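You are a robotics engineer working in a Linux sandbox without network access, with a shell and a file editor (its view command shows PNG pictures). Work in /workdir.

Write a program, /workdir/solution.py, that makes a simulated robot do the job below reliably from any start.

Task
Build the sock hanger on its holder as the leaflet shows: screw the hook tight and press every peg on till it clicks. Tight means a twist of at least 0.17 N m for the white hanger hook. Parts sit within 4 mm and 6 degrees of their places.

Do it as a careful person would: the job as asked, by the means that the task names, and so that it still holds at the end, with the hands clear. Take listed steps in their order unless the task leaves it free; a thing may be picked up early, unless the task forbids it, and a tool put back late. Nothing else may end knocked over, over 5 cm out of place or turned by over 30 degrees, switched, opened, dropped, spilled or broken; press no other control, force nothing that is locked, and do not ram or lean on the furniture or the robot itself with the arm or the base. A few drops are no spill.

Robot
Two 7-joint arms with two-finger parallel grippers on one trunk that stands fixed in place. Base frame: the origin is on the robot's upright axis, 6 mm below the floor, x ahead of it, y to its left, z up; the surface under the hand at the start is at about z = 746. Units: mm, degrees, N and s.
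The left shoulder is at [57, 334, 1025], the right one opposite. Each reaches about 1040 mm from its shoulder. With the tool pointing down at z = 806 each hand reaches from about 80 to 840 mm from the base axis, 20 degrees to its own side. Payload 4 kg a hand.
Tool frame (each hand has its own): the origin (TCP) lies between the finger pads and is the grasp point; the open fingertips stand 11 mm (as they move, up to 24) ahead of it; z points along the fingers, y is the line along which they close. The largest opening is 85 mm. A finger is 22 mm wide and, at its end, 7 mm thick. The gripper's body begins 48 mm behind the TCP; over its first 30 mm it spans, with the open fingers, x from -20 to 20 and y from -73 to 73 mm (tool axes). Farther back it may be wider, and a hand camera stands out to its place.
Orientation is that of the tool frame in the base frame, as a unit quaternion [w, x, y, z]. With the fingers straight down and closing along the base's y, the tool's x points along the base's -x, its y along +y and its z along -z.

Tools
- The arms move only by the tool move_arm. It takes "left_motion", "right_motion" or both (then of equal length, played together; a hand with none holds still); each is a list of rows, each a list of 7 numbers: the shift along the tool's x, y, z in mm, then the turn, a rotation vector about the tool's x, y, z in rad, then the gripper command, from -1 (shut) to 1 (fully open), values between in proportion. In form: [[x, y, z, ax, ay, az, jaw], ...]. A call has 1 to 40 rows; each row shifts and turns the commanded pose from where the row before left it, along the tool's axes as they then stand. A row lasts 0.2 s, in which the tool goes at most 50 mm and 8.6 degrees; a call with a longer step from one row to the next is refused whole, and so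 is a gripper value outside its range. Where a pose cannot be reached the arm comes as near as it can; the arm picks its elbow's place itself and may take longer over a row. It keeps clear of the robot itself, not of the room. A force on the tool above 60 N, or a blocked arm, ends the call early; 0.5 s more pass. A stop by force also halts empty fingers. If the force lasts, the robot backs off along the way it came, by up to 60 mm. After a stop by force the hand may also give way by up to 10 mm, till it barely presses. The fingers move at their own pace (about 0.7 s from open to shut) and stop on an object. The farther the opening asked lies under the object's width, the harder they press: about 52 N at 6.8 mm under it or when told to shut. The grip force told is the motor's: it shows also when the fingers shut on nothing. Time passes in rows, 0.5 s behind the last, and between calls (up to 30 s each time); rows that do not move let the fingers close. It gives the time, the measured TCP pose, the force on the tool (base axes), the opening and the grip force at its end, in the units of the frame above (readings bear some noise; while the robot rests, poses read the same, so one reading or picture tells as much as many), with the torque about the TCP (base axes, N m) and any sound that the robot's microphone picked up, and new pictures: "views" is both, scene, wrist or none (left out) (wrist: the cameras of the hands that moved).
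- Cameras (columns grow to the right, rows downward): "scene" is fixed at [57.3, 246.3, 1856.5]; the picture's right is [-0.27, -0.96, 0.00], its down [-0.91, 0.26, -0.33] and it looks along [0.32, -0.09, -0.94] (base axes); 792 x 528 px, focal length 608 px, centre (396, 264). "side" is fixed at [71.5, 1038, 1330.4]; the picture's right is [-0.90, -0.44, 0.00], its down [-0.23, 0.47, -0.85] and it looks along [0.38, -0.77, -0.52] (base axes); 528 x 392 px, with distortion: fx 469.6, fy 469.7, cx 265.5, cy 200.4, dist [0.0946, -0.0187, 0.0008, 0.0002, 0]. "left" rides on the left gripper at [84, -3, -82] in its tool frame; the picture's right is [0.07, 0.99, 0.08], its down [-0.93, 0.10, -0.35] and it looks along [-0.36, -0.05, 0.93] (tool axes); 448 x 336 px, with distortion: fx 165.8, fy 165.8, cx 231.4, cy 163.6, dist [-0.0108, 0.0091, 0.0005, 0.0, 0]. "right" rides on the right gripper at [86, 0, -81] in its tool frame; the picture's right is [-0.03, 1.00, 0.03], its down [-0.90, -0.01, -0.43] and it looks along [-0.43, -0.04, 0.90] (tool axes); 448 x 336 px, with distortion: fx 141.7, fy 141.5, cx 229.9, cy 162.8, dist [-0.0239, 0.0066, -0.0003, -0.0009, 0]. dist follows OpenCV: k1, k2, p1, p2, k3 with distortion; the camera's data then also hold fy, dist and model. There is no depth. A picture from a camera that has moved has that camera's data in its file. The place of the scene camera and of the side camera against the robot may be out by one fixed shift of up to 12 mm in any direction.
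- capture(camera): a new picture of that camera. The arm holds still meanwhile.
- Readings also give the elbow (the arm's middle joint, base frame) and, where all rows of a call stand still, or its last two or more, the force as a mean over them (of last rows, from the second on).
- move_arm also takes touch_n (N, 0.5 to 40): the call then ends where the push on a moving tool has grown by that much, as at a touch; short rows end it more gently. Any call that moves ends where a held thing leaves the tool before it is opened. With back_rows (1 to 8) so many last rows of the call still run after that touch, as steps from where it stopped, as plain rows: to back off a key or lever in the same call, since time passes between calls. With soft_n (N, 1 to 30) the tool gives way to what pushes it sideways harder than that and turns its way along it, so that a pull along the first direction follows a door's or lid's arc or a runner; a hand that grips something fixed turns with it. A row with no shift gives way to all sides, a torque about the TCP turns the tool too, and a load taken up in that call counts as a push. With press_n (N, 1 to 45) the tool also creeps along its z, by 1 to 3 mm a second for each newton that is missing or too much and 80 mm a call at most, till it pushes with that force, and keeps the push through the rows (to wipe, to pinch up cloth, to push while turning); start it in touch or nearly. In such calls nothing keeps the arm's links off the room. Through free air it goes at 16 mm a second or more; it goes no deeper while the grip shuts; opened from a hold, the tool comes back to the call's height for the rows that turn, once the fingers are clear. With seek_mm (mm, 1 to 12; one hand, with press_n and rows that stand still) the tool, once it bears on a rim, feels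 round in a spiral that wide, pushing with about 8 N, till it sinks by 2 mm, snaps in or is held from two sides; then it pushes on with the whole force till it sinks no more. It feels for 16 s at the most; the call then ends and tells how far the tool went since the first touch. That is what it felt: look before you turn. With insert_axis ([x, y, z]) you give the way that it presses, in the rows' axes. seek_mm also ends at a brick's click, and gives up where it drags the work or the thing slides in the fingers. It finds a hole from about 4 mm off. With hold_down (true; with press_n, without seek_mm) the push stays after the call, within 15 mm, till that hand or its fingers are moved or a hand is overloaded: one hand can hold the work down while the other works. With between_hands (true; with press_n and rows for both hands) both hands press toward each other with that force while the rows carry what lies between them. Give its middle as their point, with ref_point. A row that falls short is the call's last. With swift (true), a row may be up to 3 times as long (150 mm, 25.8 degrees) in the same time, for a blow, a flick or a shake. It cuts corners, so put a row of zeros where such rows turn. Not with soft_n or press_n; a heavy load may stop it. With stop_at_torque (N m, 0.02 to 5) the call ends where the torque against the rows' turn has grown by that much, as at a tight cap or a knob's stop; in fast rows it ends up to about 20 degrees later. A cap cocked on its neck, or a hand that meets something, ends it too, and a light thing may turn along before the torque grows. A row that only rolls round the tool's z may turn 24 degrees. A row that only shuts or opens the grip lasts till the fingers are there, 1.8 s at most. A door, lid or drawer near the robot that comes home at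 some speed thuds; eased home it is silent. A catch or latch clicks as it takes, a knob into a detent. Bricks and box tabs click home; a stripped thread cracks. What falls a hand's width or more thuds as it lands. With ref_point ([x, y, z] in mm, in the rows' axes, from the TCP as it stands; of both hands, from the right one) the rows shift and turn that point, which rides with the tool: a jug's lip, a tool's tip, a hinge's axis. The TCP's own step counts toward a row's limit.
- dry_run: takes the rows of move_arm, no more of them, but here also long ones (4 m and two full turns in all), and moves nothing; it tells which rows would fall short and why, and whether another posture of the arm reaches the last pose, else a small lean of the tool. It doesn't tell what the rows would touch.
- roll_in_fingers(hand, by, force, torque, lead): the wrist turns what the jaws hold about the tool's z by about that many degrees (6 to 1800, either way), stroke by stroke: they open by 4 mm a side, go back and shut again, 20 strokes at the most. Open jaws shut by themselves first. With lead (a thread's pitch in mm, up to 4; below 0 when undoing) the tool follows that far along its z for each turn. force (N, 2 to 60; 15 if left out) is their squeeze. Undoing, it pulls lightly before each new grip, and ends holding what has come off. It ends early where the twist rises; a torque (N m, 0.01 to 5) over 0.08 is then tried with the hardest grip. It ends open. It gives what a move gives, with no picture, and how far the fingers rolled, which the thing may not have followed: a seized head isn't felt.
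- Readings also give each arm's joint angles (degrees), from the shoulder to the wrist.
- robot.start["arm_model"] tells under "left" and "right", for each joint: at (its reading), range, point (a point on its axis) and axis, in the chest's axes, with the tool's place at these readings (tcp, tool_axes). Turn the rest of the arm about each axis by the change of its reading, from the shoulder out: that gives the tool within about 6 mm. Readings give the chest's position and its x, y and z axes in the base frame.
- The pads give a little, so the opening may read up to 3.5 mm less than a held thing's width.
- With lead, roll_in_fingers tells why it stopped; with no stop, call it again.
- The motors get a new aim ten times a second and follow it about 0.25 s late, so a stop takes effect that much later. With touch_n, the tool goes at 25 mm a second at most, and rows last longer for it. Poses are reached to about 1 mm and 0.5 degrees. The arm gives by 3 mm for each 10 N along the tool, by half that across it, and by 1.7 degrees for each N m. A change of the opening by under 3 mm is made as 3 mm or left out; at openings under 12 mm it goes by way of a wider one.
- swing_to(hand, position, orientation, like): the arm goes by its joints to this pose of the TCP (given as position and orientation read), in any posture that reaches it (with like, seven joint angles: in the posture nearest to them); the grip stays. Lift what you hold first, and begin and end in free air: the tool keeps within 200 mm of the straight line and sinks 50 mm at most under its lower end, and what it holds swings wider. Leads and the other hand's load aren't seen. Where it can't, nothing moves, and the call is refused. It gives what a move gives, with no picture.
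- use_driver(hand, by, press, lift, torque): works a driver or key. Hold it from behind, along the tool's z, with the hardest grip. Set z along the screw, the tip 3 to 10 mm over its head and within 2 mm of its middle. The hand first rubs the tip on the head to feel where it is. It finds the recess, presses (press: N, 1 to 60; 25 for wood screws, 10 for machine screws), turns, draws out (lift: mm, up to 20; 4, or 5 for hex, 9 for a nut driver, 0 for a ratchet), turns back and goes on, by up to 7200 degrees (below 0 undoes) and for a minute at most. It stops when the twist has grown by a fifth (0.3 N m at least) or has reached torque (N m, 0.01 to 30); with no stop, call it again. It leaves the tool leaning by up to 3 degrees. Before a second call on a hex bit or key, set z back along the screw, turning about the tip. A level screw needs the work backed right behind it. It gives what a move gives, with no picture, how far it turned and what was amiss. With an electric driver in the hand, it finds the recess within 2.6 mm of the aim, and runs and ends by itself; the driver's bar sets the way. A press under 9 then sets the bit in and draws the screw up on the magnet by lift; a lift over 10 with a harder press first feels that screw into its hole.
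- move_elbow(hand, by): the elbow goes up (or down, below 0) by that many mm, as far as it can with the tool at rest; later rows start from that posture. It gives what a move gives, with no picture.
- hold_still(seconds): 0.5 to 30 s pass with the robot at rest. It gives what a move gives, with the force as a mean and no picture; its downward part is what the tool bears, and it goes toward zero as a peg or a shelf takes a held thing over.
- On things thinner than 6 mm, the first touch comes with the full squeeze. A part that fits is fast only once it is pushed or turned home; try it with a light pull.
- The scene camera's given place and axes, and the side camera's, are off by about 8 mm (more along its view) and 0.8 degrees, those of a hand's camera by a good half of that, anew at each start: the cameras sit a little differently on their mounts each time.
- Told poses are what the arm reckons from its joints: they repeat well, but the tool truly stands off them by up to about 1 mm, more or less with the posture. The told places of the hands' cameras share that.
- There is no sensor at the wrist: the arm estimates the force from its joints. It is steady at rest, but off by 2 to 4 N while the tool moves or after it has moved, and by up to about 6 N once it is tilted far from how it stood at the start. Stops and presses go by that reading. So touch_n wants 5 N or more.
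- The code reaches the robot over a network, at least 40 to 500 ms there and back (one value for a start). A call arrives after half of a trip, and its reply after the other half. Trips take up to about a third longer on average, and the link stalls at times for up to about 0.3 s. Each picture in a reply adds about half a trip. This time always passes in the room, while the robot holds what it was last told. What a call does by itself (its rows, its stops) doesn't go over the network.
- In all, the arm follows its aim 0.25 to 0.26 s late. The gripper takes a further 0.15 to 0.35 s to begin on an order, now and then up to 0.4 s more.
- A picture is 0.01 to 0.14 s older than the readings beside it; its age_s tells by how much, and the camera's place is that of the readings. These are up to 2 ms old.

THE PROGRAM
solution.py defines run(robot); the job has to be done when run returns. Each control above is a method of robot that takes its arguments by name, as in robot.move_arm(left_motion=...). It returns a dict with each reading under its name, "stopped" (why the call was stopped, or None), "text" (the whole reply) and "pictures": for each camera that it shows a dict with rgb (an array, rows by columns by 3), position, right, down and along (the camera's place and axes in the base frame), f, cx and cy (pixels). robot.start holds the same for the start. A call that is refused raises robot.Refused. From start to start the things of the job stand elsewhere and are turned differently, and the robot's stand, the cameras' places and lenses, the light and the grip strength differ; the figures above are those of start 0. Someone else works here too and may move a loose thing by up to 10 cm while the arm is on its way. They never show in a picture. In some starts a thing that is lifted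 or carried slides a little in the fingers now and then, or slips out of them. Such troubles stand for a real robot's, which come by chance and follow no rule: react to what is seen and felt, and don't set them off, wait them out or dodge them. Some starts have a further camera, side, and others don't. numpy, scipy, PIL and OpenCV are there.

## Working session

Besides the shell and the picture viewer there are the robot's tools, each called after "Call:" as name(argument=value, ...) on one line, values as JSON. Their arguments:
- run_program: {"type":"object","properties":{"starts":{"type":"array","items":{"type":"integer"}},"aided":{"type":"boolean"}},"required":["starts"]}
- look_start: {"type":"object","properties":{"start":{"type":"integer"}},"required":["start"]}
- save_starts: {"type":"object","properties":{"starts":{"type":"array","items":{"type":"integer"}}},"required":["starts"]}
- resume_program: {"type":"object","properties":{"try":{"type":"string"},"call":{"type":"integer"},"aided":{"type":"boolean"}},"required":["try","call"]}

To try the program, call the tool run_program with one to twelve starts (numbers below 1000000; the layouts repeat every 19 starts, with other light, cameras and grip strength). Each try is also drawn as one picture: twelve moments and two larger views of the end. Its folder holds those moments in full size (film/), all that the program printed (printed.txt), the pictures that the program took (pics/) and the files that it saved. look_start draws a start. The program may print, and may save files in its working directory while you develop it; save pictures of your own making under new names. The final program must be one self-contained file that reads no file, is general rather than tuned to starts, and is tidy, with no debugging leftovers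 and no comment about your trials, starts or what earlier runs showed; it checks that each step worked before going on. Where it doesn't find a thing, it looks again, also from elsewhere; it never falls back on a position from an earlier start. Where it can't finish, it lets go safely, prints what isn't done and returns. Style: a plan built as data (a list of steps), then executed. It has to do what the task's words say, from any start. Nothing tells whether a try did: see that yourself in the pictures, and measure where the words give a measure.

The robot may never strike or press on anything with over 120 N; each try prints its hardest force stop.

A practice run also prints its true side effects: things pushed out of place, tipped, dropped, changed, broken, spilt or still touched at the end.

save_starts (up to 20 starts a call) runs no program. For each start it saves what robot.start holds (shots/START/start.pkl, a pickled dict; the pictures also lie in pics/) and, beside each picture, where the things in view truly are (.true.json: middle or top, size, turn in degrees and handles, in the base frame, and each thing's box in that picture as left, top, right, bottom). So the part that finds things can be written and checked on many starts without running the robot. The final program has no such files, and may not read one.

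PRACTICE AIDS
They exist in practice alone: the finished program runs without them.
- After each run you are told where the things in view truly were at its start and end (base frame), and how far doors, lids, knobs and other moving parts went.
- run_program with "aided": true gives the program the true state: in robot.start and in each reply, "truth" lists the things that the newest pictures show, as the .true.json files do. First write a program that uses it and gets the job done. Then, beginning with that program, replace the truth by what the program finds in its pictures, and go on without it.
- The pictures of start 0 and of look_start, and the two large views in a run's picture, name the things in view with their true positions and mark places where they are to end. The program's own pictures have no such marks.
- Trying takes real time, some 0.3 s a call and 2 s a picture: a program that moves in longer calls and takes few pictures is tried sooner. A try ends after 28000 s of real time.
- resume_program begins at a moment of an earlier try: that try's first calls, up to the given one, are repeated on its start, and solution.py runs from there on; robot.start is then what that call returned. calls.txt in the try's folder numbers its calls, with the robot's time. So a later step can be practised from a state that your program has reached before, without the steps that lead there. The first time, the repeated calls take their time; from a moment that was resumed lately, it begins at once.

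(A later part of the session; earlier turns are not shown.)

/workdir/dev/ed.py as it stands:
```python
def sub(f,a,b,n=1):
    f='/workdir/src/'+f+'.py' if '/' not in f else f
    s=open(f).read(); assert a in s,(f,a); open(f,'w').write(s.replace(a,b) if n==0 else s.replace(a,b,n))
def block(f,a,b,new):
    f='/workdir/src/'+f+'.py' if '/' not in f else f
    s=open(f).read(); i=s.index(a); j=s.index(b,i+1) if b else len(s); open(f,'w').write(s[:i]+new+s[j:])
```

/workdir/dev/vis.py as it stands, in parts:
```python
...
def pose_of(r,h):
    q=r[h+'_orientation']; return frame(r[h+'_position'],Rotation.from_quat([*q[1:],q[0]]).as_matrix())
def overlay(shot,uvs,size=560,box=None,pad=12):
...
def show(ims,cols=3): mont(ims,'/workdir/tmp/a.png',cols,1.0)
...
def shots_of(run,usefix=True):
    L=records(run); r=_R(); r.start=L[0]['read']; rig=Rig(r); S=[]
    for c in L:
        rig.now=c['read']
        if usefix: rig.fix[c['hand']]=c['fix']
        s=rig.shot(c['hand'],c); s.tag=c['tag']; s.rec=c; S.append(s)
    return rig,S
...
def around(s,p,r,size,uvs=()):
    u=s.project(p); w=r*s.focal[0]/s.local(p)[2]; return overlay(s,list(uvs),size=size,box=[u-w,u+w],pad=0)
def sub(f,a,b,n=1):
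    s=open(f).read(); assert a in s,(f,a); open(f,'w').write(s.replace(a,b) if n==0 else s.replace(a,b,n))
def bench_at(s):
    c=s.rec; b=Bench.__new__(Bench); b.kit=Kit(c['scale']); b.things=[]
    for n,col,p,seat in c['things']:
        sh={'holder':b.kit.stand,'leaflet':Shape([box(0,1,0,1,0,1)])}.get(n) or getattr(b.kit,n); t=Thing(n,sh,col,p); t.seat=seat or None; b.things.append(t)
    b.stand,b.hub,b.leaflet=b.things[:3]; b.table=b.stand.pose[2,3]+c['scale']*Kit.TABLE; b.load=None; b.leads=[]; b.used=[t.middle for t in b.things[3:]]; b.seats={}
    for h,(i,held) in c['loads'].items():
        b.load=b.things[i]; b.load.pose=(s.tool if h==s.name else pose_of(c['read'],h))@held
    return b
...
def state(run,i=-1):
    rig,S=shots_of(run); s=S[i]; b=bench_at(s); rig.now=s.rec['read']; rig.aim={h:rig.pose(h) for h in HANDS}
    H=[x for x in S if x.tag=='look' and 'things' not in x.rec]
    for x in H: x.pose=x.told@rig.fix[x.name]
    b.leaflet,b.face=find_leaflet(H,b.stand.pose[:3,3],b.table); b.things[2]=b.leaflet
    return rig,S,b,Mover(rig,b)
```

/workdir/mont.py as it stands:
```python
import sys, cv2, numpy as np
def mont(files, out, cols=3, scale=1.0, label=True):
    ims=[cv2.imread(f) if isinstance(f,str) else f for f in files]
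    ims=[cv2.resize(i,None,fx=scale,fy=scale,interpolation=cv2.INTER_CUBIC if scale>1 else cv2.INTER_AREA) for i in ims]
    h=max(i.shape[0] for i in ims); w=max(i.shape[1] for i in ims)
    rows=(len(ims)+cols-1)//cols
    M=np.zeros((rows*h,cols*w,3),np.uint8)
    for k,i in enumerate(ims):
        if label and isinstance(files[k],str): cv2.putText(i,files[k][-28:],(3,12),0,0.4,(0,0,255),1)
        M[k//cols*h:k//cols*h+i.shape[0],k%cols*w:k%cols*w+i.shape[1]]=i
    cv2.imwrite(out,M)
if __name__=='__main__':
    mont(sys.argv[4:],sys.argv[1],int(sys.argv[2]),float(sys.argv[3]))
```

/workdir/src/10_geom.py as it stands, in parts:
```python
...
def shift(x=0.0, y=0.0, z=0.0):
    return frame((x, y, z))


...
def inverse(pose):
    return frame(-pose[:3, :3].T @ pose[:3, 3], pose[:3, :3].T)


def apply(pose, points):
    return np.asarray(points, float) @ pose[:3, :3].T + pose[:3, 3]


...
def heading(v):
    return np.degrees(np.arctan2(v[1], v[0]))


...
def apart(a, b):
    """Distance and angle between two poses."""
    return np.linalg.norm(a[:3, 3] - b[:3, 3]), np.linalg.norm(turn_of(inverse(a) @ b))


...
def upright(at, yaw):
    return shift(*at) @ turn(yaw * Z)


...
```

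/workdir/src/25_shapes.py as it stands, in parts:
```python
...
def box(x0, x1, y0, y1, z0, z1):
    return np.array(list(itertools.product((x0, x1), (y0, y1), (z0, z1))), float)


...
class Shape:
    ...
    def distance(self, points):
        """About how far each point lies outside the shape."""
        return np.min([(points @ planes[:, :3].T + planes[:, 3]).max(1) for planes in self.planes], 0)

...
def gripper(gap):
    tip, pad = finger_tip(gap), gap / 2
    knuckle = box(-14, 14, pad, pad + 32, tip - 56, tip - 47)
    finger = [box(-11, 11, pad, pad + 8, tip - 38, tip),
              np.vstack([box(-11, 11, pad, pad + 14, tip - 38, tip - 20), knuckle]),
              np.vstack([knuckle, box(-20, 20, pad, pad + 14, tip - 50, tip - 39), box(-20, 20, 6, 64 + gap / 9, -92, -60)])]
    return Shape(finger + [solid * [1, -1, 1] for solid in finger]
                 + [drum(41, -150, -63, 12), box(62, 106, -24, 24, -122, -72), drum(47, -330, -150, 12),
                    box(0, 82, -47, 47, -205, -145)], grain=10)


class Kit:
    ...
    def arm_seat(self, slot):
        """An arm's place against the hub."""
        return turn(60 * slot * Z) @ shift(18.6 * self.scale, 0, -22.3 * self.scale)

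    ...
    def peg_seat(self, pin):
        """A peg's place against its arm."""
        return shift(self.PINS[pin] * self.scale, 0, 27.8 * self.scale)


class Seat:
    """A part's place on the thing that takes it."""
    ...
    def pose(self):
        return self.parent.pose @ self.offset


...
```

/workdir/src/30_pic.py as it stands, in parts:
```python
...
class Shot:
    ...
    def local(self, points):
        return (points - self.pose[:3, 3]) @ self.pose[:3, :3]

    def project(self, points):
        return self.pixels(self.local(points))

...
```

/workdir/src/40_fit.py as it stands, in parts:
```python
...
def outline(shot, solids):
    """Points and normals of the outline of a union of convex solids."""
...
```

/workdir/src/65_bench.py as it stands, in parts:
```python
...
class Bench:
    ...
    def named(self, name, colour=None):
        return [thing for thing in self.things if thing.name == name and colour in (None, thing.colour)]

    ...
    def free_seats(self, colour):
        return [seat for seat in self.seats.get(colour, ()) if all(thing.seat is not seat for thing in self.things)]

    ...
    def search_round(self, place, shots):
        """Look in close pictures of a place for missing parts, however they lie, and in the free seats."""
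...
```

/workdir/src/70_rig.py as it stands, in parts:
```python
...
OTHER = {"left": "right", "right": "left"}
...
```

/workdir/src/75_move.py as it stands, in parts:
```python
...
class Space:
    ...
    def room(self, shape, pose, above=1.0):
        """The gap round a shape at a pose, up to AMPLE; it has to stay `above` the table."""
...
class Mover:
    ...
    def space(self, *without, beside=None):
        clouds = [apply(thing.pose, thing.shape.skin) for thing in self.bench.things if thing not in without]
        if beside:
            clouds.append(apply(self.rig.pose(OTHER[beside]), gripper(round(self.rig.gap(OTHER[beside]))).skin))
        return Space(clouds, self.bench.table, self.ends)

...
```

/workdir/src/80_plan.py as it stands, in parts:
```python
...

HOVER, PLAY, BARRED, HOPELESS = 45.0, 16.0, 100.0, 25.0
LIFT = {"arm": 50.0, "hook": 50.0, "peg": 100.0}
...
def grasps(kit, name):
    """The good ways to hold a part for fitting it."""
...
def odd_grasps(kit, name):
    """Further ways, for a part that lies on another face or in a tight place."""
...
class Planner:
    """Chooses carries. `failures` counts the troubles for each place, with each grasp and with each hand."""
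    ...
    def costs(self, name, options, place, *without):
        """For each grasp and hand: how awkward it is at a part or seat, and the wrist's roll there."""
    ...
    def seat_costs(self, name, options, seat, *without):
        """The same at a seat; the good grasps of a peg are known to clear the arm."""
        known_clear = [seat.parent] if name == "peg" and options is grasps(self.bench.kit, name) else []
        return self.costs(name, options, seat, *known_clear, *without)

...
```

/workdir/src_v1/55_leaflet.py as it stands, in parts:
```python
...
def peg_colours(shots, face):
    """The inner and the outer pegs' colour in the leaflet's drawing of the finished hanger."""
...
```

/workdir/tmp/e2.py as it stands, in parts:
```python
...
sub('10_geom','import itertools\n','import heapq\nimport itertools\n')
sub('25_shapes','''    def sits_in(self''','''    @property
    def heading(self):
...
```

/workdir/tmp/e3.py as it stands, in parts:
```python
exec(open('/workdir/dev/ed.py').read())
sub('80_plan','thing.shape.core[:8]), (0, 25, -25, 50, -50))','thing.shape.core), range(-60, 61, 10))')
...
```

View /workdir/tmp/a.png

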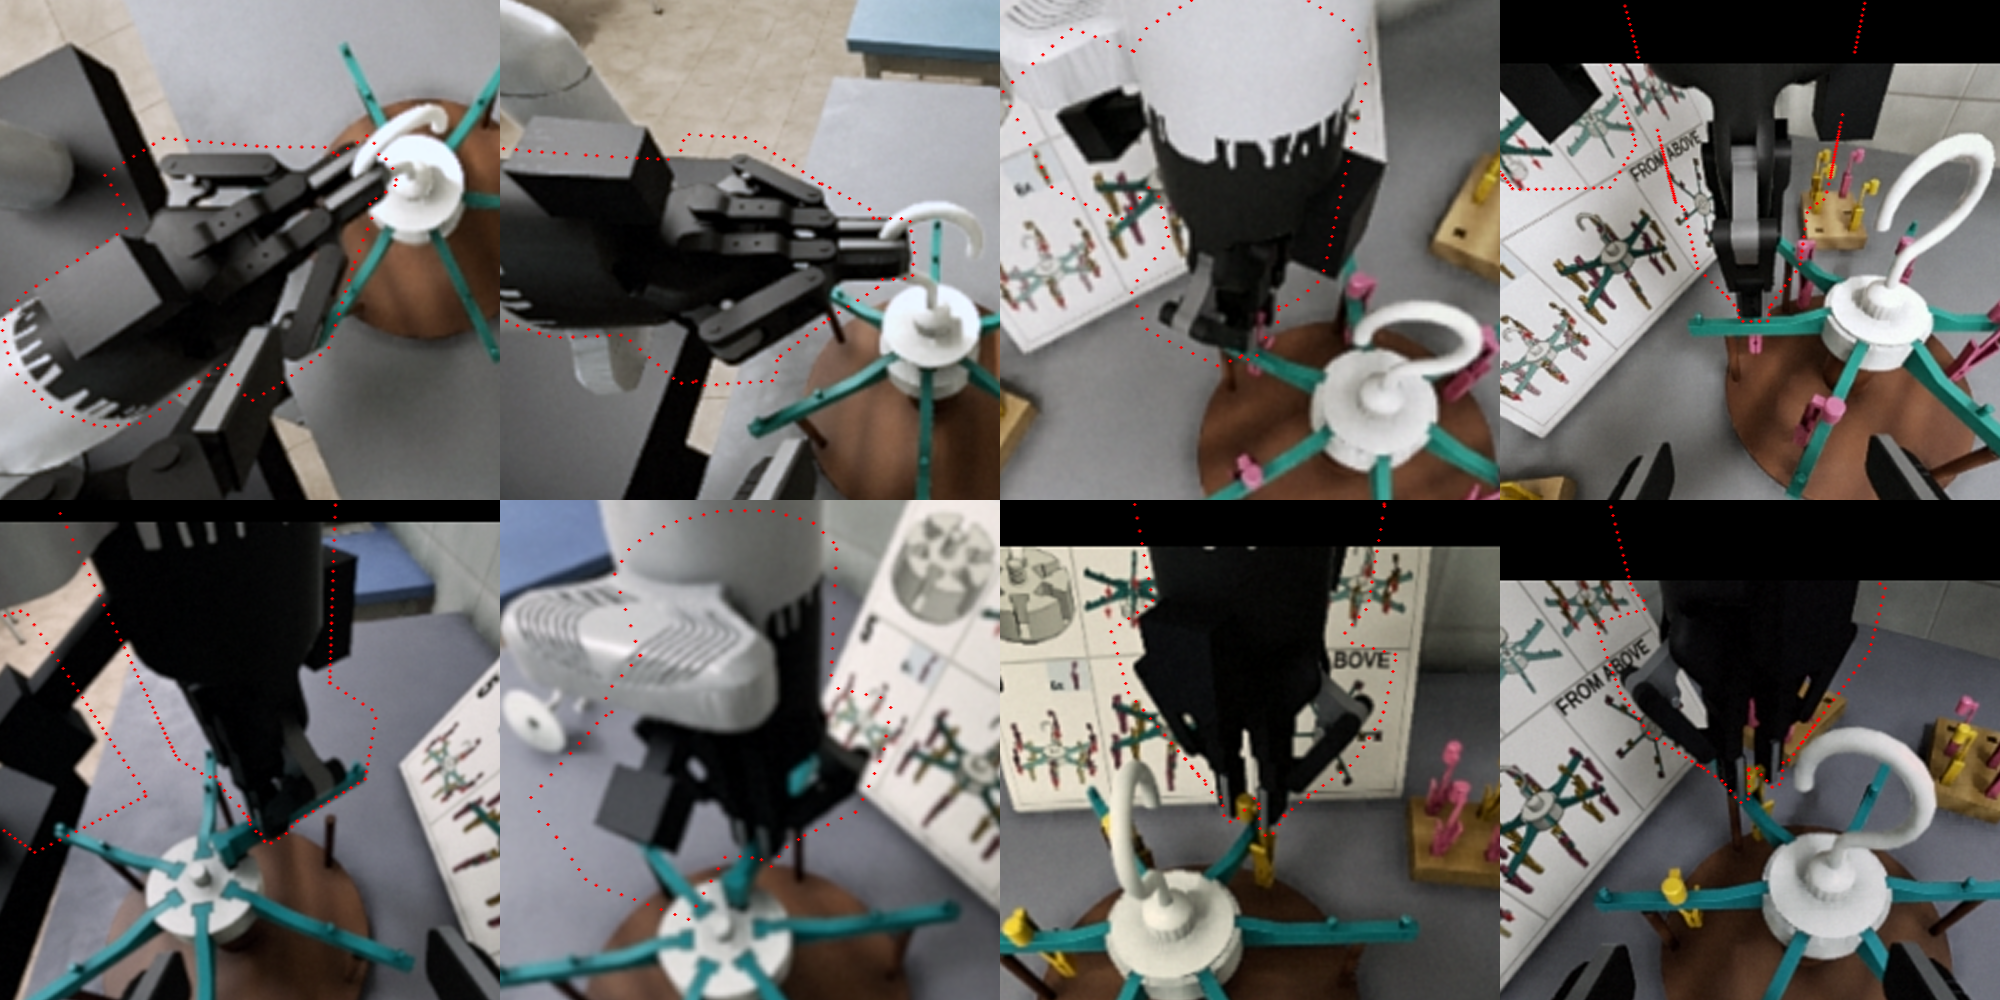

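```bash
cd /workdir; cat > tmp/n2.py <<'E'
exec(open('dev/vis.py').read())
ims=[]
rig,S=shots_of('024_start36')
for i in (26,24):
  s=S[i]; b=bench_at(s); P=np.vstack([outline(s,[x])[0] for x in b.stand.solids]); ims.append(overlay(s,[s.project(P[s.local(P)[:,2]>20])[::2]],500,box=[[240,120],[400,280]] if i==26 else [[0,120],[200,280]]))
B=box(-62,-30,-25,25,-145,-85)
for run in ('024_start36','024_start26'):
  rig,S=shots_of(run)
  for i,s in enumerate(S):
    if s.tag=='look' and s.rec.get('loads') and len(ims)<8:
      h=OTHER[s.name]; T=pose_of(s.rec['read'],h); print(run,i)
      E=np.vstack([np.linspace(a,c,14) for a in B for c in B if (a!=c).sum()==1])
      s.rgb=255*(np.clip(s.rgb,0,255)/255)**.5
      ims.append(around(s,apply(T,[-45,0,-110]),75,500,[s.project(apply(T,E))]))
show(ims[:8],4)
E
OMP_NUM_THREADS=1 python tmp/n2.py; cat src/50_holder.py | sed -n '38,90p'
```

```text
024_start36 47
024_start36 48
024_start36 133
024_start36 134
024_start26 49
024_start26 50

def hub_edges(shot, pose, kit):
    """The slots and the far rim of the hub's top; the near rim is white on white."""
    points, normals = trace(shot, apply(pose, kit.hub_face), 1.0)
    local, eye = (apply(np.linalg.inv(pose), p)[..., :2] for p in (points, shot.pose[:3, 3]))
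    keep = (np.linalg.norm(local, axis=1) < kit.scale * Kit.HUB_RADIUS - 0.3) | (((eye - local) * local).sum(1) < 0)
    return points[keep], normals[keep], "white"


def stand_edges(shot, pose, kit, solids=None):
    points, normals = outline(shot, placed(pose, kit.stand.solids[:solids]))
    return *in_sight(shot, points, normals, heights(shot, placed(pose, kit.hub.solids))), "wood"


def pad_edges(shot):
    """The outlines of the open fingers' dark pads."""
    across, tip = np.linspace(-11, 11, 9), finger_tip(85.3)
    face = np.vstack([np.c_[across, 0 * across, tip - 2.3 * (across / 11) ** 2], box(-11, 11, 0, 0, tip - 37, tip - 36)])
    pad = np.vstack([face + 42.65 * Y, face + 43.85 * Y])
    points, normals = outline(shot, placed(shot.tool, [pad, pad * [1, -1, 1]]))
    keep = apply(inverse(shot.tool), points)[:, 2] > tip - 33
    return points[keep], normals[keep], "black"


def measure_holder(shots, near):
    """The holder's pose and size and the camera's correction, from one hand's views of it from all sides."""
    kit, pose, fix, views = Kit(1.0), shift(*near), np.eye(4), []

    def stage(features, reaches):
        views[:] = [(shot, heights(shot, shot.robot)) for shot in shots]

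        def place(values):
            return pose @ upright(values[:3], values[3]) @ np.diag([1 + values[4]] * 3 + [1])

        values, share = adjust(lambda shot, at: features(shot, at) + [pad_edges(shot)], place,
                               [15, 15, 15, 3, 0.06, 5, 5, 5, 0.5, 0.5, 0.5], views, reaches,
                               lambda values, shot: shot.told @ fix @ nudge(values[5:]))
        return place(values), fix @ nudge(values[5:]), share

    def spokes(yaw):
        """How well slots and posts are found at this turn of the holder."""
        slots, posts = ([circle(r, z, 6) for r, z in rings] for rings in ([(24, 0), (33, 0), (38, 0)], [(120, -28), (120, -45)]))
        light = sum(sample(shot.rgb, shot.project(apply(pose @ turn(yaw * Z), np.vstack(slots)))).mean() for shot in shots)
        return share_of("wood", apply(pose @ turn(yaw * Z), np.vstack(posts)), views) - light / len(shots) / 150

    pose, fix, _ = stage(lambda shot, at: [stand_edges(shot, at, kit, 1),
                                           (*outline(shot, placed(at, kit.hub.solids[:1])), "white")], [18, 14, 10, 7, 5])
    pose = pose @ turn(max(range(60), key=spokes) * Z)
    pose, fix, share = stage(lambda shot, at: [stand_edges(shot, at, kit), hub_edges(shot, at, kit)], [4, 3, 2, 1.5, 1.5])
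    scale = np.linalg.norm(pose[:3, 0])
    return frame(pose[:3, 3], pose[:3, :3] / scale), scale, fix, share
```

View /workdir/tmp/a.png

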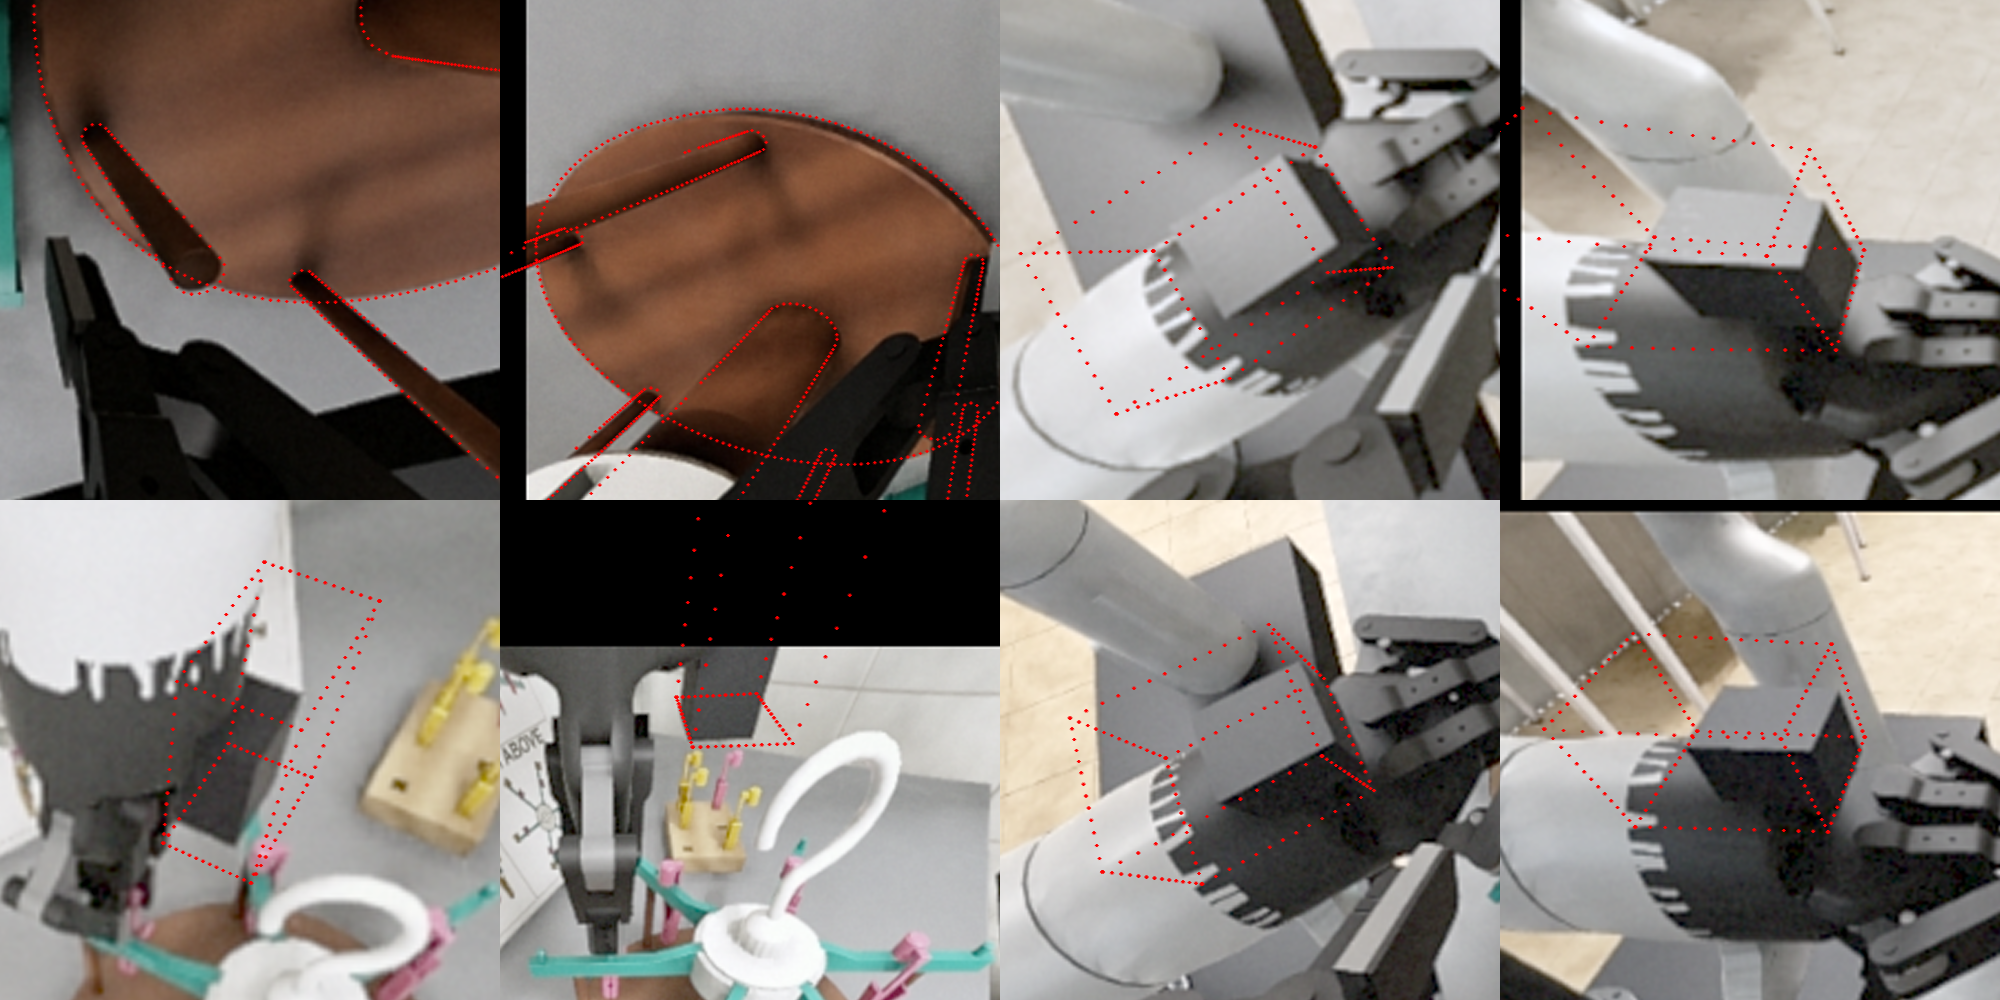

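```bash
cd /workdir; cat > tmp/n2.py <<'E'
exec(open('dev/vis.py').read())
rig,S=shots_of('024_start36')
for i in (24,25,26,27,30):
  s=S[i]; b=bench_at(s)
  t=min([t for t in s.rec['truth'] if 'arm' in t['name']],key=lambda t:np.linalg.norm(np.array(t['centre'][:2])-[519,247]))
  a=min(b.named('arm'),key=lambda a:np.linalg.norm(a.middle-t['centre'])); print(i,t['centre'],t['yaw'],a.middle,a.heading.round(1))
  T=upright(t['centre'],t['yaw'])@shift(*-a.shape.middle); tool=shift(z=-45+12.5)@s.tool
  P=apply(inverse(tool)@T,a.shape.skin); d=gripper(24).distance(P); print('   ',d.min().round(1),P[d.argmin()])
E
OMP_NUM_THREADS=1 python tmp/n2.py; sed -n '/STEP press on inner peg 3 0/,/STEP press on inner peg 3 3/p' runs/024_start36/out.txt | grep -v "swing\|look" | cut -c1-165 | head -64
```

```text
24 [519.0, 247.0, 758.0] -3.0 [518.93 247.34 758.1 ] -3.2
    1.6 [-0.48 21.61 18.03]
25 [518.0, 247.0, 758.0] -3.0 [518.93 247.34 758.1 ] -3.2
    0.2 [ 1.66 20.2  18.21]
26 [518.0, 248.0, 758.0] -3.0 [518.93 247.34 758.1 ] -3.2
    1.6 [ -2.17 -21.64  18.18]
27 [518.0, 248.0, 758.0] -3.0 [518.93 247.34 758.1 ] -3.2
    1.7 [11.54 21.68 17.6 ]
30 [519.0, 249.0, 758.0] -5.0 [518.93 247.34 758.1 ] -3.2
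    163.6 [-204.02   23.87   27.73]
STEP press on inner peg 3 0 cpu 75 call 373
 > choose left at [590.4, 400.6, 794.3] to [451.2, -34.9, 868.4] arm tilt 0 w 20
  878 move l [532   9 923] err [-0.2, 0.0, -0.2] 0.3 F[0.5, -0.1, -4.5] Tz -0.23 gap 36.8 
  pic 61 hover
 > confirm true[0.7, -0.6, 0.8] 0 t0 [-0.0, -0.5, -0.0, -0.0, 0.0, -0.6] q0.84
  886 move l [592 402 848] err [-0.2, 0.6, 0.0] 0.2 F[-0.9, 1.2, -1.4] Tz 0.09 gap 36.8 touch_n=9 
  887 move l [592 402 848] err [0.0, 0.0, 0.1] 0.0 F[-0.9, 1.0, -1.6] Tz 0.09 gap 20.0 
  888 move l [592 402 873] err [-0.1, -0.1, 0.3] 0.2 F[-2.1, 1.1, -3.4] Tz -0.18 gap 20.0 
  890 move l [592 402 948] err [0.3, 0.3, 0.7] 0.2 F[0.1, 1.0, -4.6] Tz -0.14 gap 20.0 
  890 move l [ 592  402 1018] err [0.6, -0.2, 0.0] 0.3 F[-1.3, 0.6, -4.2] Tz -0.02 gap 20.0 
Could not press on inner peg 3 yet: the left hand was stopped: stopped (left hand): the held thing left the tool; the commanded pose is now the measured one
  895 move l [ 549  117 1116] err [2.6, 6.4, -0.4] 0.7 F[-1.3, 1.8, -5.1] Tz -0.07 gap 0.0 
  897 move l [ 552  123 1160] err [0.2, -0.3, -0.5] 0.0 F[-0.8, 1.5, -4.4] Tz -0.09 gap 0.0 
STEP press on inner peg 3 1 cpu 77 call 384
  899 move l [ 552  123 1160] err [0.0, -0.1, -0.2] 0.0 F[-1.0, 1.5, -4.5] Tz -0.09 gap 85.0 
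  920 move l [439  44 987] err [-0.7, -0.1, 0.2] 0.3 F[-0.7, 0.2, -2.1] Tz 0.08 gap 85.0 
  922 move l [ 439   44 1057] err [-0.3, 0.1, 0.0] 0.4 F[-1.1, 0.2, -3.6] Tz 0.1 gap 85.0 
 > search_round [547.4, 116.0, 837.1] [] peg true[-0.7, 1.0, 0.3] 36 t84 False
 > choose left at [496.2, 152.1, 768.4] to [380.4, 395.1, 763.0] holder tilt 20 w 20
  957 move l [557  20 954] err [0.0, -0.1, 0.1] 0.1 F[-2.3, 0.0, -0.7] Tz 0.09 gap 36.0 
  978 move l [539 158 786] err [-0.3, 2.4, -1.7] 0.5 F[0.3, 3.1, -0.6] Tz 0.01 gap 36.0 touch_n=11 
  980 move l [539 161 784] err [-2.2, -3.7, 1.3] 0.5 F[-3.5, -1.7, 3.1] Tz -0.06 gap 12.5 
  982 move l [451 294 926] err [97.2, -122.8, -128.4] 0.4 F[-3.0, -0.5, -5.0] Tz -0.1 gap 0.0 touch_n=11 stopped in row 5 (left hand): the held thing
  983 move l [548 171 798] err [0.0, -0.3, 0.0] 0.1 F[-2.8, -0.3, -5.0] Tz -0.14 gap 36.0 
  990 move l [451 294 926] err [-0.5, -0.8, 1.6] 0.3 F[0.0, -1.0, -3.2] Tz -0.03 gap 36.0 
Could not press on inner peg 3 yet: the peg did not come out
  992 move l [451 293 973] err [0.7, -0.6, 0.0] 0.0 F[-1.5, 1.2, -3.7] Tz -0.15 gap 36.0 
STEP press on inner peg 3 2 cpu 115 call 403
  994 move l [451 293 973] err [0.4, -0.3, 0.0] 0.4 F[-0.6, -0.1, -3.3] Tz -0.12 gap 84.8 
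  1004 move l [467 258 872] err [-0.3, -0.2, -0.0] 0.2 F[0.8, 2.1, -2.4] Tz -0.19 gap 84.8 
  1006 move l [467 258 942] err [-0.2, 0.9, 0.4] 0.4 F[-0.6, 1.4, -3.1] Tz -0.2 gap 84.8 
  1021 move l [367 141 918] err [-0.1, -0.1, 1.0] 0.2 F[-0.1, -0.7, -1.4] Tz 0.3 gap 84.8 
  1022 move l [366 141 988] err [0.5, 0.5, 1.0] 0.3 F[-0.8, 2.4, -3.3] Tz -0.19 gap 84.8 
  1037 move l [342  62 938] err [0.3, 0.2, -0.3] 0.4 F[-1.2, 0.7, -0.5] Tz 0.06 gap 84.8 
 > search_round [496.2, 152.1, 768.4] [] peg true[-0.7, 0.3, -0.9] -13 t85 False
 > choose left at [506.9, 253.4, 756.4] to [664.2, 242.3, 763.8] holder tilt 0 w 12
  1056 move l [342  62 938] err [0.3, 0.2, -0.0] 0.3 F[-1.3, 0.7, -0.4] Tz 0.04 gap 28.5 
  1056 move l [ 342   62 1008] err [-0.1, 0.1, -0.0] 0.0 F[-1.3, 0.5, -3.0] Tz -0.02 gap 28.5 
  1070 move l [637 374 910] err [-0.5, 0.1, 0.3] 0.0 F[-1.1, 0.9, -4.4] Tz -0.07 gap 28.5 
  1080 move l [509 246 774] err [0.3, 0.2, 0.6] 0.1 F[-0.6, 1.3, -2.7] Tz 0.01 gap 28.5 touch_n=11 
  1082 move l [510 247 774] err [0.0, -0.1, 0.0] 0.0 F[-0.5, 1.3, -2.7] Tz 0.02 gap 11.2 
  1092 move l [613 382 914] err [-0.4, 0.2, 0.0] 0.1 F[-3.5, -1.2, -2.0] Tz -0.07 gap 11.2 touch_n=11 
  1106 move l [636 204 772] err [0.3, 0.1, 2.0] 0.1 F[-2.0, -0.8, 0.1] Tz 0.04 gap 11.2 touch_n=6 stopped in row 13 (left hand): the force on 
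 > lower True [3.1, -0.2, 0.0, 0.0, 0.1, 0.0]
  1107 move l [636 204 774] err [0.0, 0.0, -0.1] 0.1 F[-2.2, -0.7, -0.4] Tz 0.03 gap 27.5 
  1109 move l [636 204 819] err [-0.2, -0.4, 0.5] 0.0 F[-1.7, 2.0, -2.2] Tz -0.17 gap 27.5 
  1110 move l [636 204 819] err [-0.2, -0.3, 0.1] 0.1 F[-1.6, 2.1, -2.4] Tz -0.18 gap 85.0 
  1112 move l [636 203 889] err [0.2, 0.9, 0.6] 0.1 F[-0.8, 1.1, -3.5] Tz -0.2 gap 85.0 
  1127 move l [578 329 941] err [0.3, -0.6, 0.1] 0.1 F[0.0, 0.0, -2.3] Tz -0.09 gap 85.0 
  1140 move l [542 167 927] err [0.2, 0.2, -0.2] 0.3 F[-1.1, 0.0, -2.0] Tz 0.01 gap 85.0 
 > search_round [633.9, 210.6, 756.8] [] peg true[-2.1, 0.9, -0.5] 3 t85 False
 > choose left at [634.1, 209.7, 755.0] to [664.4, 242.2, 763.4] holder tilt 0 w 12
  1161 move l [587  69 954] err [0.1, 0.0, 0.0] 0.0 F[-1.2, 0.4, -2.6] Tz -0.05 gap 28.5 
  1177 move l [619 194 774] err [-0.2, 1.3, -0.6] 0.4 F[-1.2, 1.0, -1.3] Tz -0.03 gap 28.5 touch_n=11 
  1179 move l [619 196 773] err [0.2, 0.4, -0.2] 0.3 F[-2.0, 0.6, -2.2] Tz 0.02 gap 11.5 
  1189 move l [755 330 914] err [-0.4, -1.9, 0.4] 0.2 F[-2.5, 1.7, -2.7] Tz -0.13 gap 11.2 touch_n=11 
  1193 move l [619 195 878] err [0.1, -0.4, -0.0] 0.2 F[-2.3, 0.0, -2.1] Tz -0.1 gap 11.2 
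  1205 move l [619 195 773] err [0.3, -0.4, -0.6] 0.2 F[-2.7, 0.7, 1.7] Tz 0.01 gap 11.2 touch_n=6 
  1206 move l [619 195 774] err [-0.9, 0.6, -1.1] 0.0 F[-0.4, 0.5, -0.5] Tz -0.03 gap 11.2 
 > lower False [5.3, 0.5, -0.8, -0.1, -0.1, -0.1]
  1208 move l [618 195 773] err [0.9, -0.3, -0.1] 0.1 F[-0.8, 0.4, -1.5] Tz -0.03 gap 26.9 
  1210 move l [618 195 818] err [0.0, -0.1, 0.6] 0.0 F[-1.6, 0.9, -3.5] Tz -0.17 gap 26.9 
  1211 move l [618 195 818] err [0.0, -0.1, 0.3] 0.0 F[-1.6, 0.9, -3.5] Tz -0.17 gap 85.0 
  1212 move l [618 195 888] err [0.3, 0.0, 0.8] 0.1 F[-2.2, 0.4, -3.8] Tz -0.12 gap 85.0 
```

```bash
cd /workdir; cat > tmp/e4.py <<'E'
exec(open('/workdir/dev/ed.py').read())
sub('25_shapes','box(-11, 11, pad, pad + 8, tip - 38, tip)','box(-11, 11, pad, pad + 10, tip - 38, tip)')
sub('25_shapes','''                    box(0, 82, -47, 47, -205, -145)], grain=10)''','''                    box(0, 82, -47, 47, -205, -145), box(-55, 0, -20, 20, -135, -84)], grain=10)''')
sub('80_plan','45.0, 16.0, 100.0, 25.0','45.0, 11.0, 100.0, 25.0')
E
python tmp/e4.py
cat > tmp/n2.py <<'E'
exec(open('dev/vis.py').read())
rig,S=shots_of('024_start36'); last=None; ims=[]
for i in range(62,128):
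  s=S[i]; b=bench_at(s)
  for t in s.rec['truth']:
    if 'peg' in t['name'] and t.get('tilt',0)>20 and t['centre']!=last: last=t['centre']; print(i,{k:v for k,v in t.items() if k not in('name','box','handles')}) if i<75 else 0
  for p in b.named('peg'):
    if p.pose[2,2]<.9: print(i,s.tag,p.pose[2]); 
for i in (62,63,64,65,66,67,68,69):
  s=S[i]; t=[t for t in s.rec['truth'] if 'peg' in t['name'] and t.get('tilt',0)>20]
  if t: ims.append(around(s,np.array(t[0]['centre']),70,400))
show(ims,4)
for r in b.kit.peg.rests: print('rest',r[2])
k=b.kit
for g in grasps(k,'peg')+odd_grasps(k,'peg'): print(g.pose[:3,1].round().astype(int),g.pose[:3,2].round(1),g.pose[2,0].round(1),end=';')
E
OMP_NUM_THREADS=1 python tmp/n2.py | sed 's/  */ /g'
```

```text
62 {'centre': [496.0, 151.0, 769.0], 'size': [21.0, 24.0, 88.0], 'yaw': -173.0, 'tilt': 84, 'foot_top_z': [754.0, 784.0]}
66 {'centre': [506.0, 253.0, 757.0], 'size': [21.0, 24.0, 88.0], 'yaw': 39.0, 'tilt': 85, 'foot_top_z': [742.0, 771.0]}
70 {'centre': [633.0, 210.0, 757.0], 'size': [21.0, 24.0, 88.0], 'yaw': 39.0, 'tilt': 85, 'foot_top_z': [742.0, 771.0]}
74 {'centre': [630.0, 212.0, 757.0], 'size': [21.0, 24.0, 88.0], 'yaw': 39.0, 'tilt': 85, 'foot_top_z': [742.0, 771.0]}
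125 hover [ 1. 0.02 0.08 761.16]
rest [-0.99 -0. 0.14 15.05]
rest [ 0. -0.98 0.18 9.01]
rest [ 0.99 -0. 0.14 15.05]
rest [ 0. 1. 0. 17.61]
rest [ 0. 0. 1. 88.03]
rest [-0.79 -0.6 0.11 8.06]
rest [ 0.79 -0.6 0.11 8.06]
[ 0 -1 0] [ 0. -0. -1.] 0.0;[ 0 -1 0] [ 0.2 -0. -1. ] 0.2;[ 0 -1 0] [ 0.4 -0. -0.9] 0.4;[ 0 -1 0] [ 0.6 -0. -0.8] 0.6;[ 0 -1 0] [ 0.7 -0. -0.7] 0.7;[ 0 -1 0] [ 0.8 -0. -0.5] 0.8;[ 0 -1 0] [-0.2 -0. -1. ] -0.2;[ 0 -1 0] [-0.4 -0. -0.9] -0.4;[ 0 -1 0] [-0.6 -0. -0.8] -0.6;[1 0 0] [ 0. -0. -1.] 0.0;[1 0 0] [ 0. 0.2 -1. ] 0.2;[1 0 0] [ 0. 0.4 -0.9] 0.4;[1 0 0] [ 0. 0.6 -0.8] 0.6;[1 0 0] [ 0. -0.2 -1. ] -0.2;[1 0 0] [ 0. -0.4 -0.9] -0.4;[0 1 0] [ 0. 0. -1.] 0.0;[0 1 0] [-0.2 0. -1. ] 0.2;[0 1 0] [-0.4 0. -0.9] 0.4;[0 1 0] [-0.6 0. -0.8] 0.6;[0 1 0] [-0.7 0. -0.7] 0.7;[0 1 0] [-0.8 0. -0.5] 0.8;[0 1 0] [ 0.2 0. -1. ] -0.2;[0 1 0] [ 0.4 0. -0.9] -0.4;[0 1 0] [ 0.6 0. -0.8] -0.6;[-1 0 0] [-0. 0. -1.] 0.0;[-1 0 0] [-0. -0.2 -1. ] 0.2;[-1 0 0] [-0. -0.4 -0.9] 0.4;[-1 0 0] [-0. -0.6 -0.8] 0.6;[-1 0 0] [-0. 0.2 -1. ] -0.2;[-1 0 0] [-0. 0.4 -0.9] -0.4;[1 0 0] [ 0. 0.6 -0.8] 0.6;[1 0 0] [ 0. 0.7 -0.7] 0.7;[1 0 0] [ 0. 0.9 -0.5] 0.9;[1 0 0] [ 0. -0.6 -0.8] -0.6;[1 0 0] [ 0. -0.7 -0.7] -0.7;[1 0 0] [ 0. -0.9 -0.5] -0.9;[ 0 -1 0] [ 1. -0. -0.] 1.0;[ 0 -1 0] [-1. -0. -0.] -1.0;[1 0 0] [ 0. 1. -0.] 1.0;[1 0 0] [ 0. -1. -0.] -1.0;[-1 0 0] [-0. -0.6 -0.8] 0.6;[-1 0 0] [-0. -0.7 -0.7] 0.7;[-1 0 0] [-0. -0.9 -0.5] 0.9;[-1 0 0] [-0. 0.6 -0.8] -0.6;[-1 0 0] [ 0. 0.7 -0.7] -0.7;[-1 0 0] [ 0. 0.9 -0.5] -0.9;[0 1 0] [-1. 0. -0.] 1.0;[0 1 0] [ 1. 0. -0.] -1.0;[-1 0 0] [-0. -1. -0.] 1.0;[-1 0 0] [ 0. 1. -0.] -1.0;
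```

View /workdir/tmp/a.png

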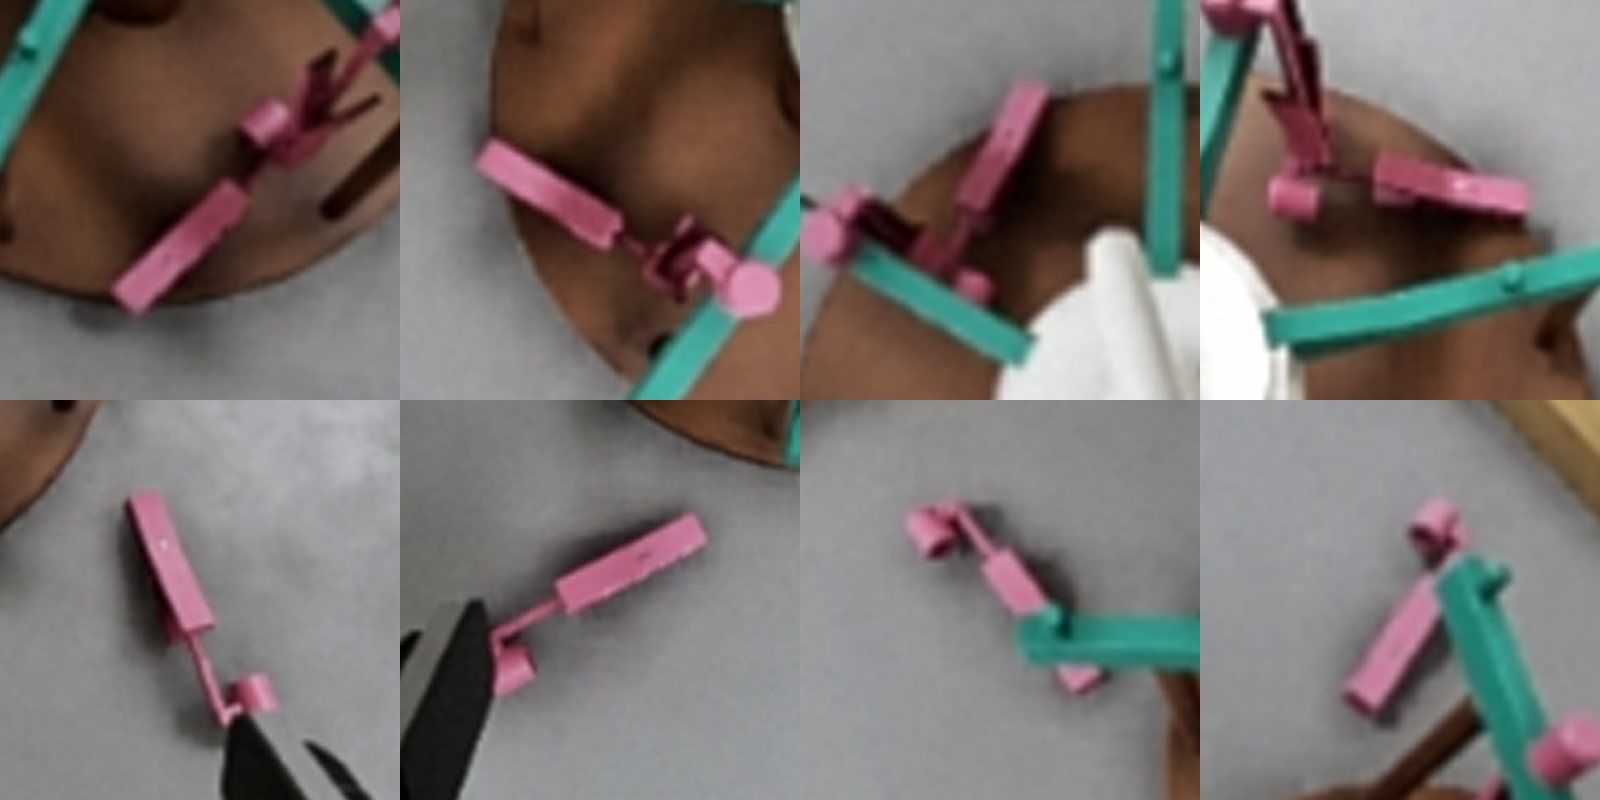

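```bash
cd /workdir; cat >> dev/vis.py <<'E'
def full_state(run,i):
    rig,S,b,m=state(run,i); b.used=[t.middle for t in bench_at([s for s in S if 'things' in s.rec][0]).things[3:]]
    b.seats={"teal":[Seat(b.hub,b.kit.arm_seat(k)) for k in range(6)],"plastic":[Seat(b.hub,upright(8.5*b.kit.scale*Z,y)) for y in range(0,360,20)]}
    cols=peg_colours([s for s in S if s.tag=='look' and 'things' not in s.rec],b.face)
    for kind in('arm','hook','peg'):
        if kind=='peg' and all(a.seat for a in b.named('arm')):
            for pin,c in enumerate(cols): b.seats[c]=[Seat(a,b.kit.peg_seat(pin)) for a in b.named('arm')]
        for t in b.named(kind):
            if t.seat: t.seat=min(b.free_seats(t.colour),key=lambda s:sum(apart(s.pose,t.pose))); t.seat.clicked=kind=='peg'
    return rig,S,b,m
E
cat > tmp/n2.py <<'E'
exec(open('dev/vis.py').read())
rig,S,b,m=full_state('024_start36',69); P=Planner(m)
for i in (62,66,70,74,78):
    t=[t for t in S[i].rec['truth'] if 'peg' in t['name'] and t.get('tilt',0)>20][0]
    b.search_round(np.array(t['centre']),S[i:i+4]); p=b.things[-1]; print(i,p.pose[2],b.table)
    g=grasps(b.kit,'peg'); o=odd_grasps(b.kit,'peg')
    here=P.costs('peg',g+o,p,p)[0]; there=np.array([np.vstack([P.seat_costs('peg',x,s,p)[0] for x in (g,o)]) for s in b.free_seats(p.colour)])
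    for n in np.flatnonzero(here.min(1)<BARRED):
        G=(g+o)[n]; print('   ',n,G.pose[:3,2],here[n],there[:,n].min(0),round(m.space(p).room(gripper(round(G.opening)),p.pose@G.pose),1))if i<72 else 0
    b.things.remove(p)
E
OMP_NUM_THREADS=1 python tmp/n2.py | sed 's/  */ /g'
```

```text
62 [ -0.99 -0.06 0.09 771.88] 747.0772562689817
 0 [ 0. -0. -1.] [35.17 34.33] [0. 0.] -25.0
 1 [ 0.21 -0. -0.98] [133.8 34.21] [0.36 0.21] -25.0
 2 [ 0.41 -0. -0.91] [134.54 34.95] [31.52 31.14] -25.0
 3 [ 0.59 -0. -0.81] [36.67 35.64] [35.14 34.59] -29.3
 4 [ 0.74 -0. -0.67] [34.18 34.2 ] [37.45 37.05] -17.4
 5 [ 0.85 -0. -0.53] [33.95 34.37] [37.14 38. ] -19.9
 15 [ 0. 0. -1.] [37.41 37.51] [30.89 30.99] -25.0
 21 [ 0.21 0. -0.98] [137.67 39.08] [31.46 31.46] -25.0
 22 [ 0.41 0. -0.91] [137.23 37.9 ] [30.49 30.49] -35.2
 23 [ 0.59 0. -0.81] [37.98 36.74] [35.77 35.69] -29.3
 36 [ 1. -0. -0.] [33.55 34.24] [39.54 39.18] -18.9
 47 [ 1. 0. -0.] [35.8 36.49] [39.5 39.83] -18.9
66 [ -1. 0.02 0.09 760.31] 747.0772562689817
 3 [ 0.59 -0. -0.81] [ 35.01 134.15] [35.14 34.59] -25.0
 4 [ 0.74 -0. -0.67] [ 34.64 134.64] [37.45 37.05] -25.0
 5 [ 0.85 -0. -0.53] [ 35.21 135.21] [37.14 38. ] -19.6
 23 [ 0.59 0. -0.81] [ 36.11 135.25] [35.77 35.69] -25.0
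 36 [ 1. -0. -0.] [31.54 33.4 ] [39.54 39.18] -10.9
 47 [ 1. 0. -0.] [33.79 35.9 ] [39.5 39.83] -10.9
70 [ -1. -0. 0.09 758.74] 747.0772562689817
 5 [ 0.85 -0. -0.53] [ 38.42 135.21] [37.14 38. ] -25.0
 36 [ 1. -0. -0.] [ 28.63 128.63] [39.54 39.18] 0.7
 47 [ 1. 0. -0.] [ 34.36 134.36] [39.5 39.83] -13.2
74 [ -1. -0.03 0.09 759.14] 747.0772562689817
78 [ -1. 0.04 0.07 759.24] 747.0772562689817
```

```bash
cd /workdir
sed -n '1,96p' src/20_kin.py | grep -v '^$' | sed -n '1,32p;62,90p'
```

```text
# ---------------------------------------------------------------- the arm's joints
def spin(axis, degrees):
    """Rotation matrices about one axis for many angles."""
    k = np.cross(np.eye(3), axis)
    a = np.radians(degrees)[:, None, None]
    return np.eye(3) + np.sin(a) * k + (1 - np.cos(a)) * (k @ k)
def links(tools, joints):
    """For rows of tool poses and joint places: points along the arm, the last two in the gripper's body and camera."""
    ends = [joints[:, 1], joints[:, 3], joints[:, 5], (tools @ [0, 0, -70, 1])[:, :3]]
    along = [a + share * (b - a) for a, b in zip(ends, ends[1:]) for share in (0.25, 0.5, 0.75, 1)]
    return np.stack(along + [(tools @ [65, 0, -100, 1])[:, :3]], 1)
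def spacing(own, other):
    """How near each row of links comes to the other arm's."""
    return np.linalg.norm(own[:, :, None] - other, axis=3).min((1, 2), initial=1e3)
NO_LINKS, ARM_ROOM = np.empty((0, 3)), 155.0
class Kinematics:
    """One arm as shoulder, elbow and wrist; the elbow's swivel is the free choice."""
    SWIVELS = np.arange(-60.0, 61.0, 10.0)
    def __init__(self, model, chest):
        self.axes = unit(np.array(model["axis"]) @ chest[:3, :3].T)
        self.points = apply(chest, model["point"])
        self.tool = chest @ frame(model["tcp"], np.array(model["tool_axes"]).T)
        self.low, self.high = np.array(model["range"]).T
        tools, points, axes = self.forward(-np.array([model["at"]]))
        self.tool, self.points, self.axes = tools[0], points[0], axes[0]
        self.signs = np.sign(self.axes.sum(1))
        self.shoulder = np.r_[self.points[0, :2], self.points[1, 2]]
        self.upper, self.fore = np.diff(self.points[[1, 3, 5], 2])
        self.hand = self.tool[2, 3] - self.points[5, 2]
        self.rightmost = -np.inf
    def forward(self, joints):
        """Tool poses, joint places and joint axes for rows of joint angles."""
        rot = rot @ spin(Z, q[:, 2]) @ spin(Y, q[:, 3])
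        rest = rot.transpose(0, 2, 1) @ axes @ self.tool[:3, :3].T
        over = np.where(rest[:, 0, 2] < -0.5 * np.abs(rest[:, 1, 2]), -1.0, 1.0)
        q[:, 4] = heading((over[:, None] * rest[:, :, 2]).T)
        q[:, 5] = over * np.degrees(np.arccos(np.clip(rest[:, 2, 2], -1, 1)))
        rest = (spin(Z, q[:, 4]) @ spin(Y, q[:, 5])).transpose(0, 2, 1) @ rest
        q[:, 6] = heading(rest[:, :, 0].T)
        return q * self.signs
    def postures(self, pose, beside=NO_LINKS):
        """Joint angles for each swivel, and how awkward each is beside the other arm's links (inf: out of reach)."""
        wrist = pose[:3, 3] - self.hand * pose[:3, 2] - self.shoulder
        q = self._solve(np.tile(wrist, (len(self.SWIVELS), 1)), pose[:3, :3])
        tools, joints, _ = self.forward(q)
        q = self._solve(wrist + pose[:3, 3] - tools[:, :3, 3], pose[:3, :3])
        room, aside = np.minimum(q - self.low, self.high - q).min(1), spacing(links(tools, joints), beside) - ARM_ROOM
        cost = ((self.SWIVELS / 40) ** 2 + np.maximum(0, 14 - room) / 8 + np.maximum(0, 35 - q[:, 3]) / 8
                + np.maximum(0, 20 - np.abs(q[:, 5])) / 15 + np.maximum(0, 90 - aside) / 70)
        possible = (room > 3) & (q[:, 3] > 16) & (aside > 0) & (joints[:, 3:, 1].min(1) > self.rightmost)
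        return q, np.where(possible, cost, np.inf)
```

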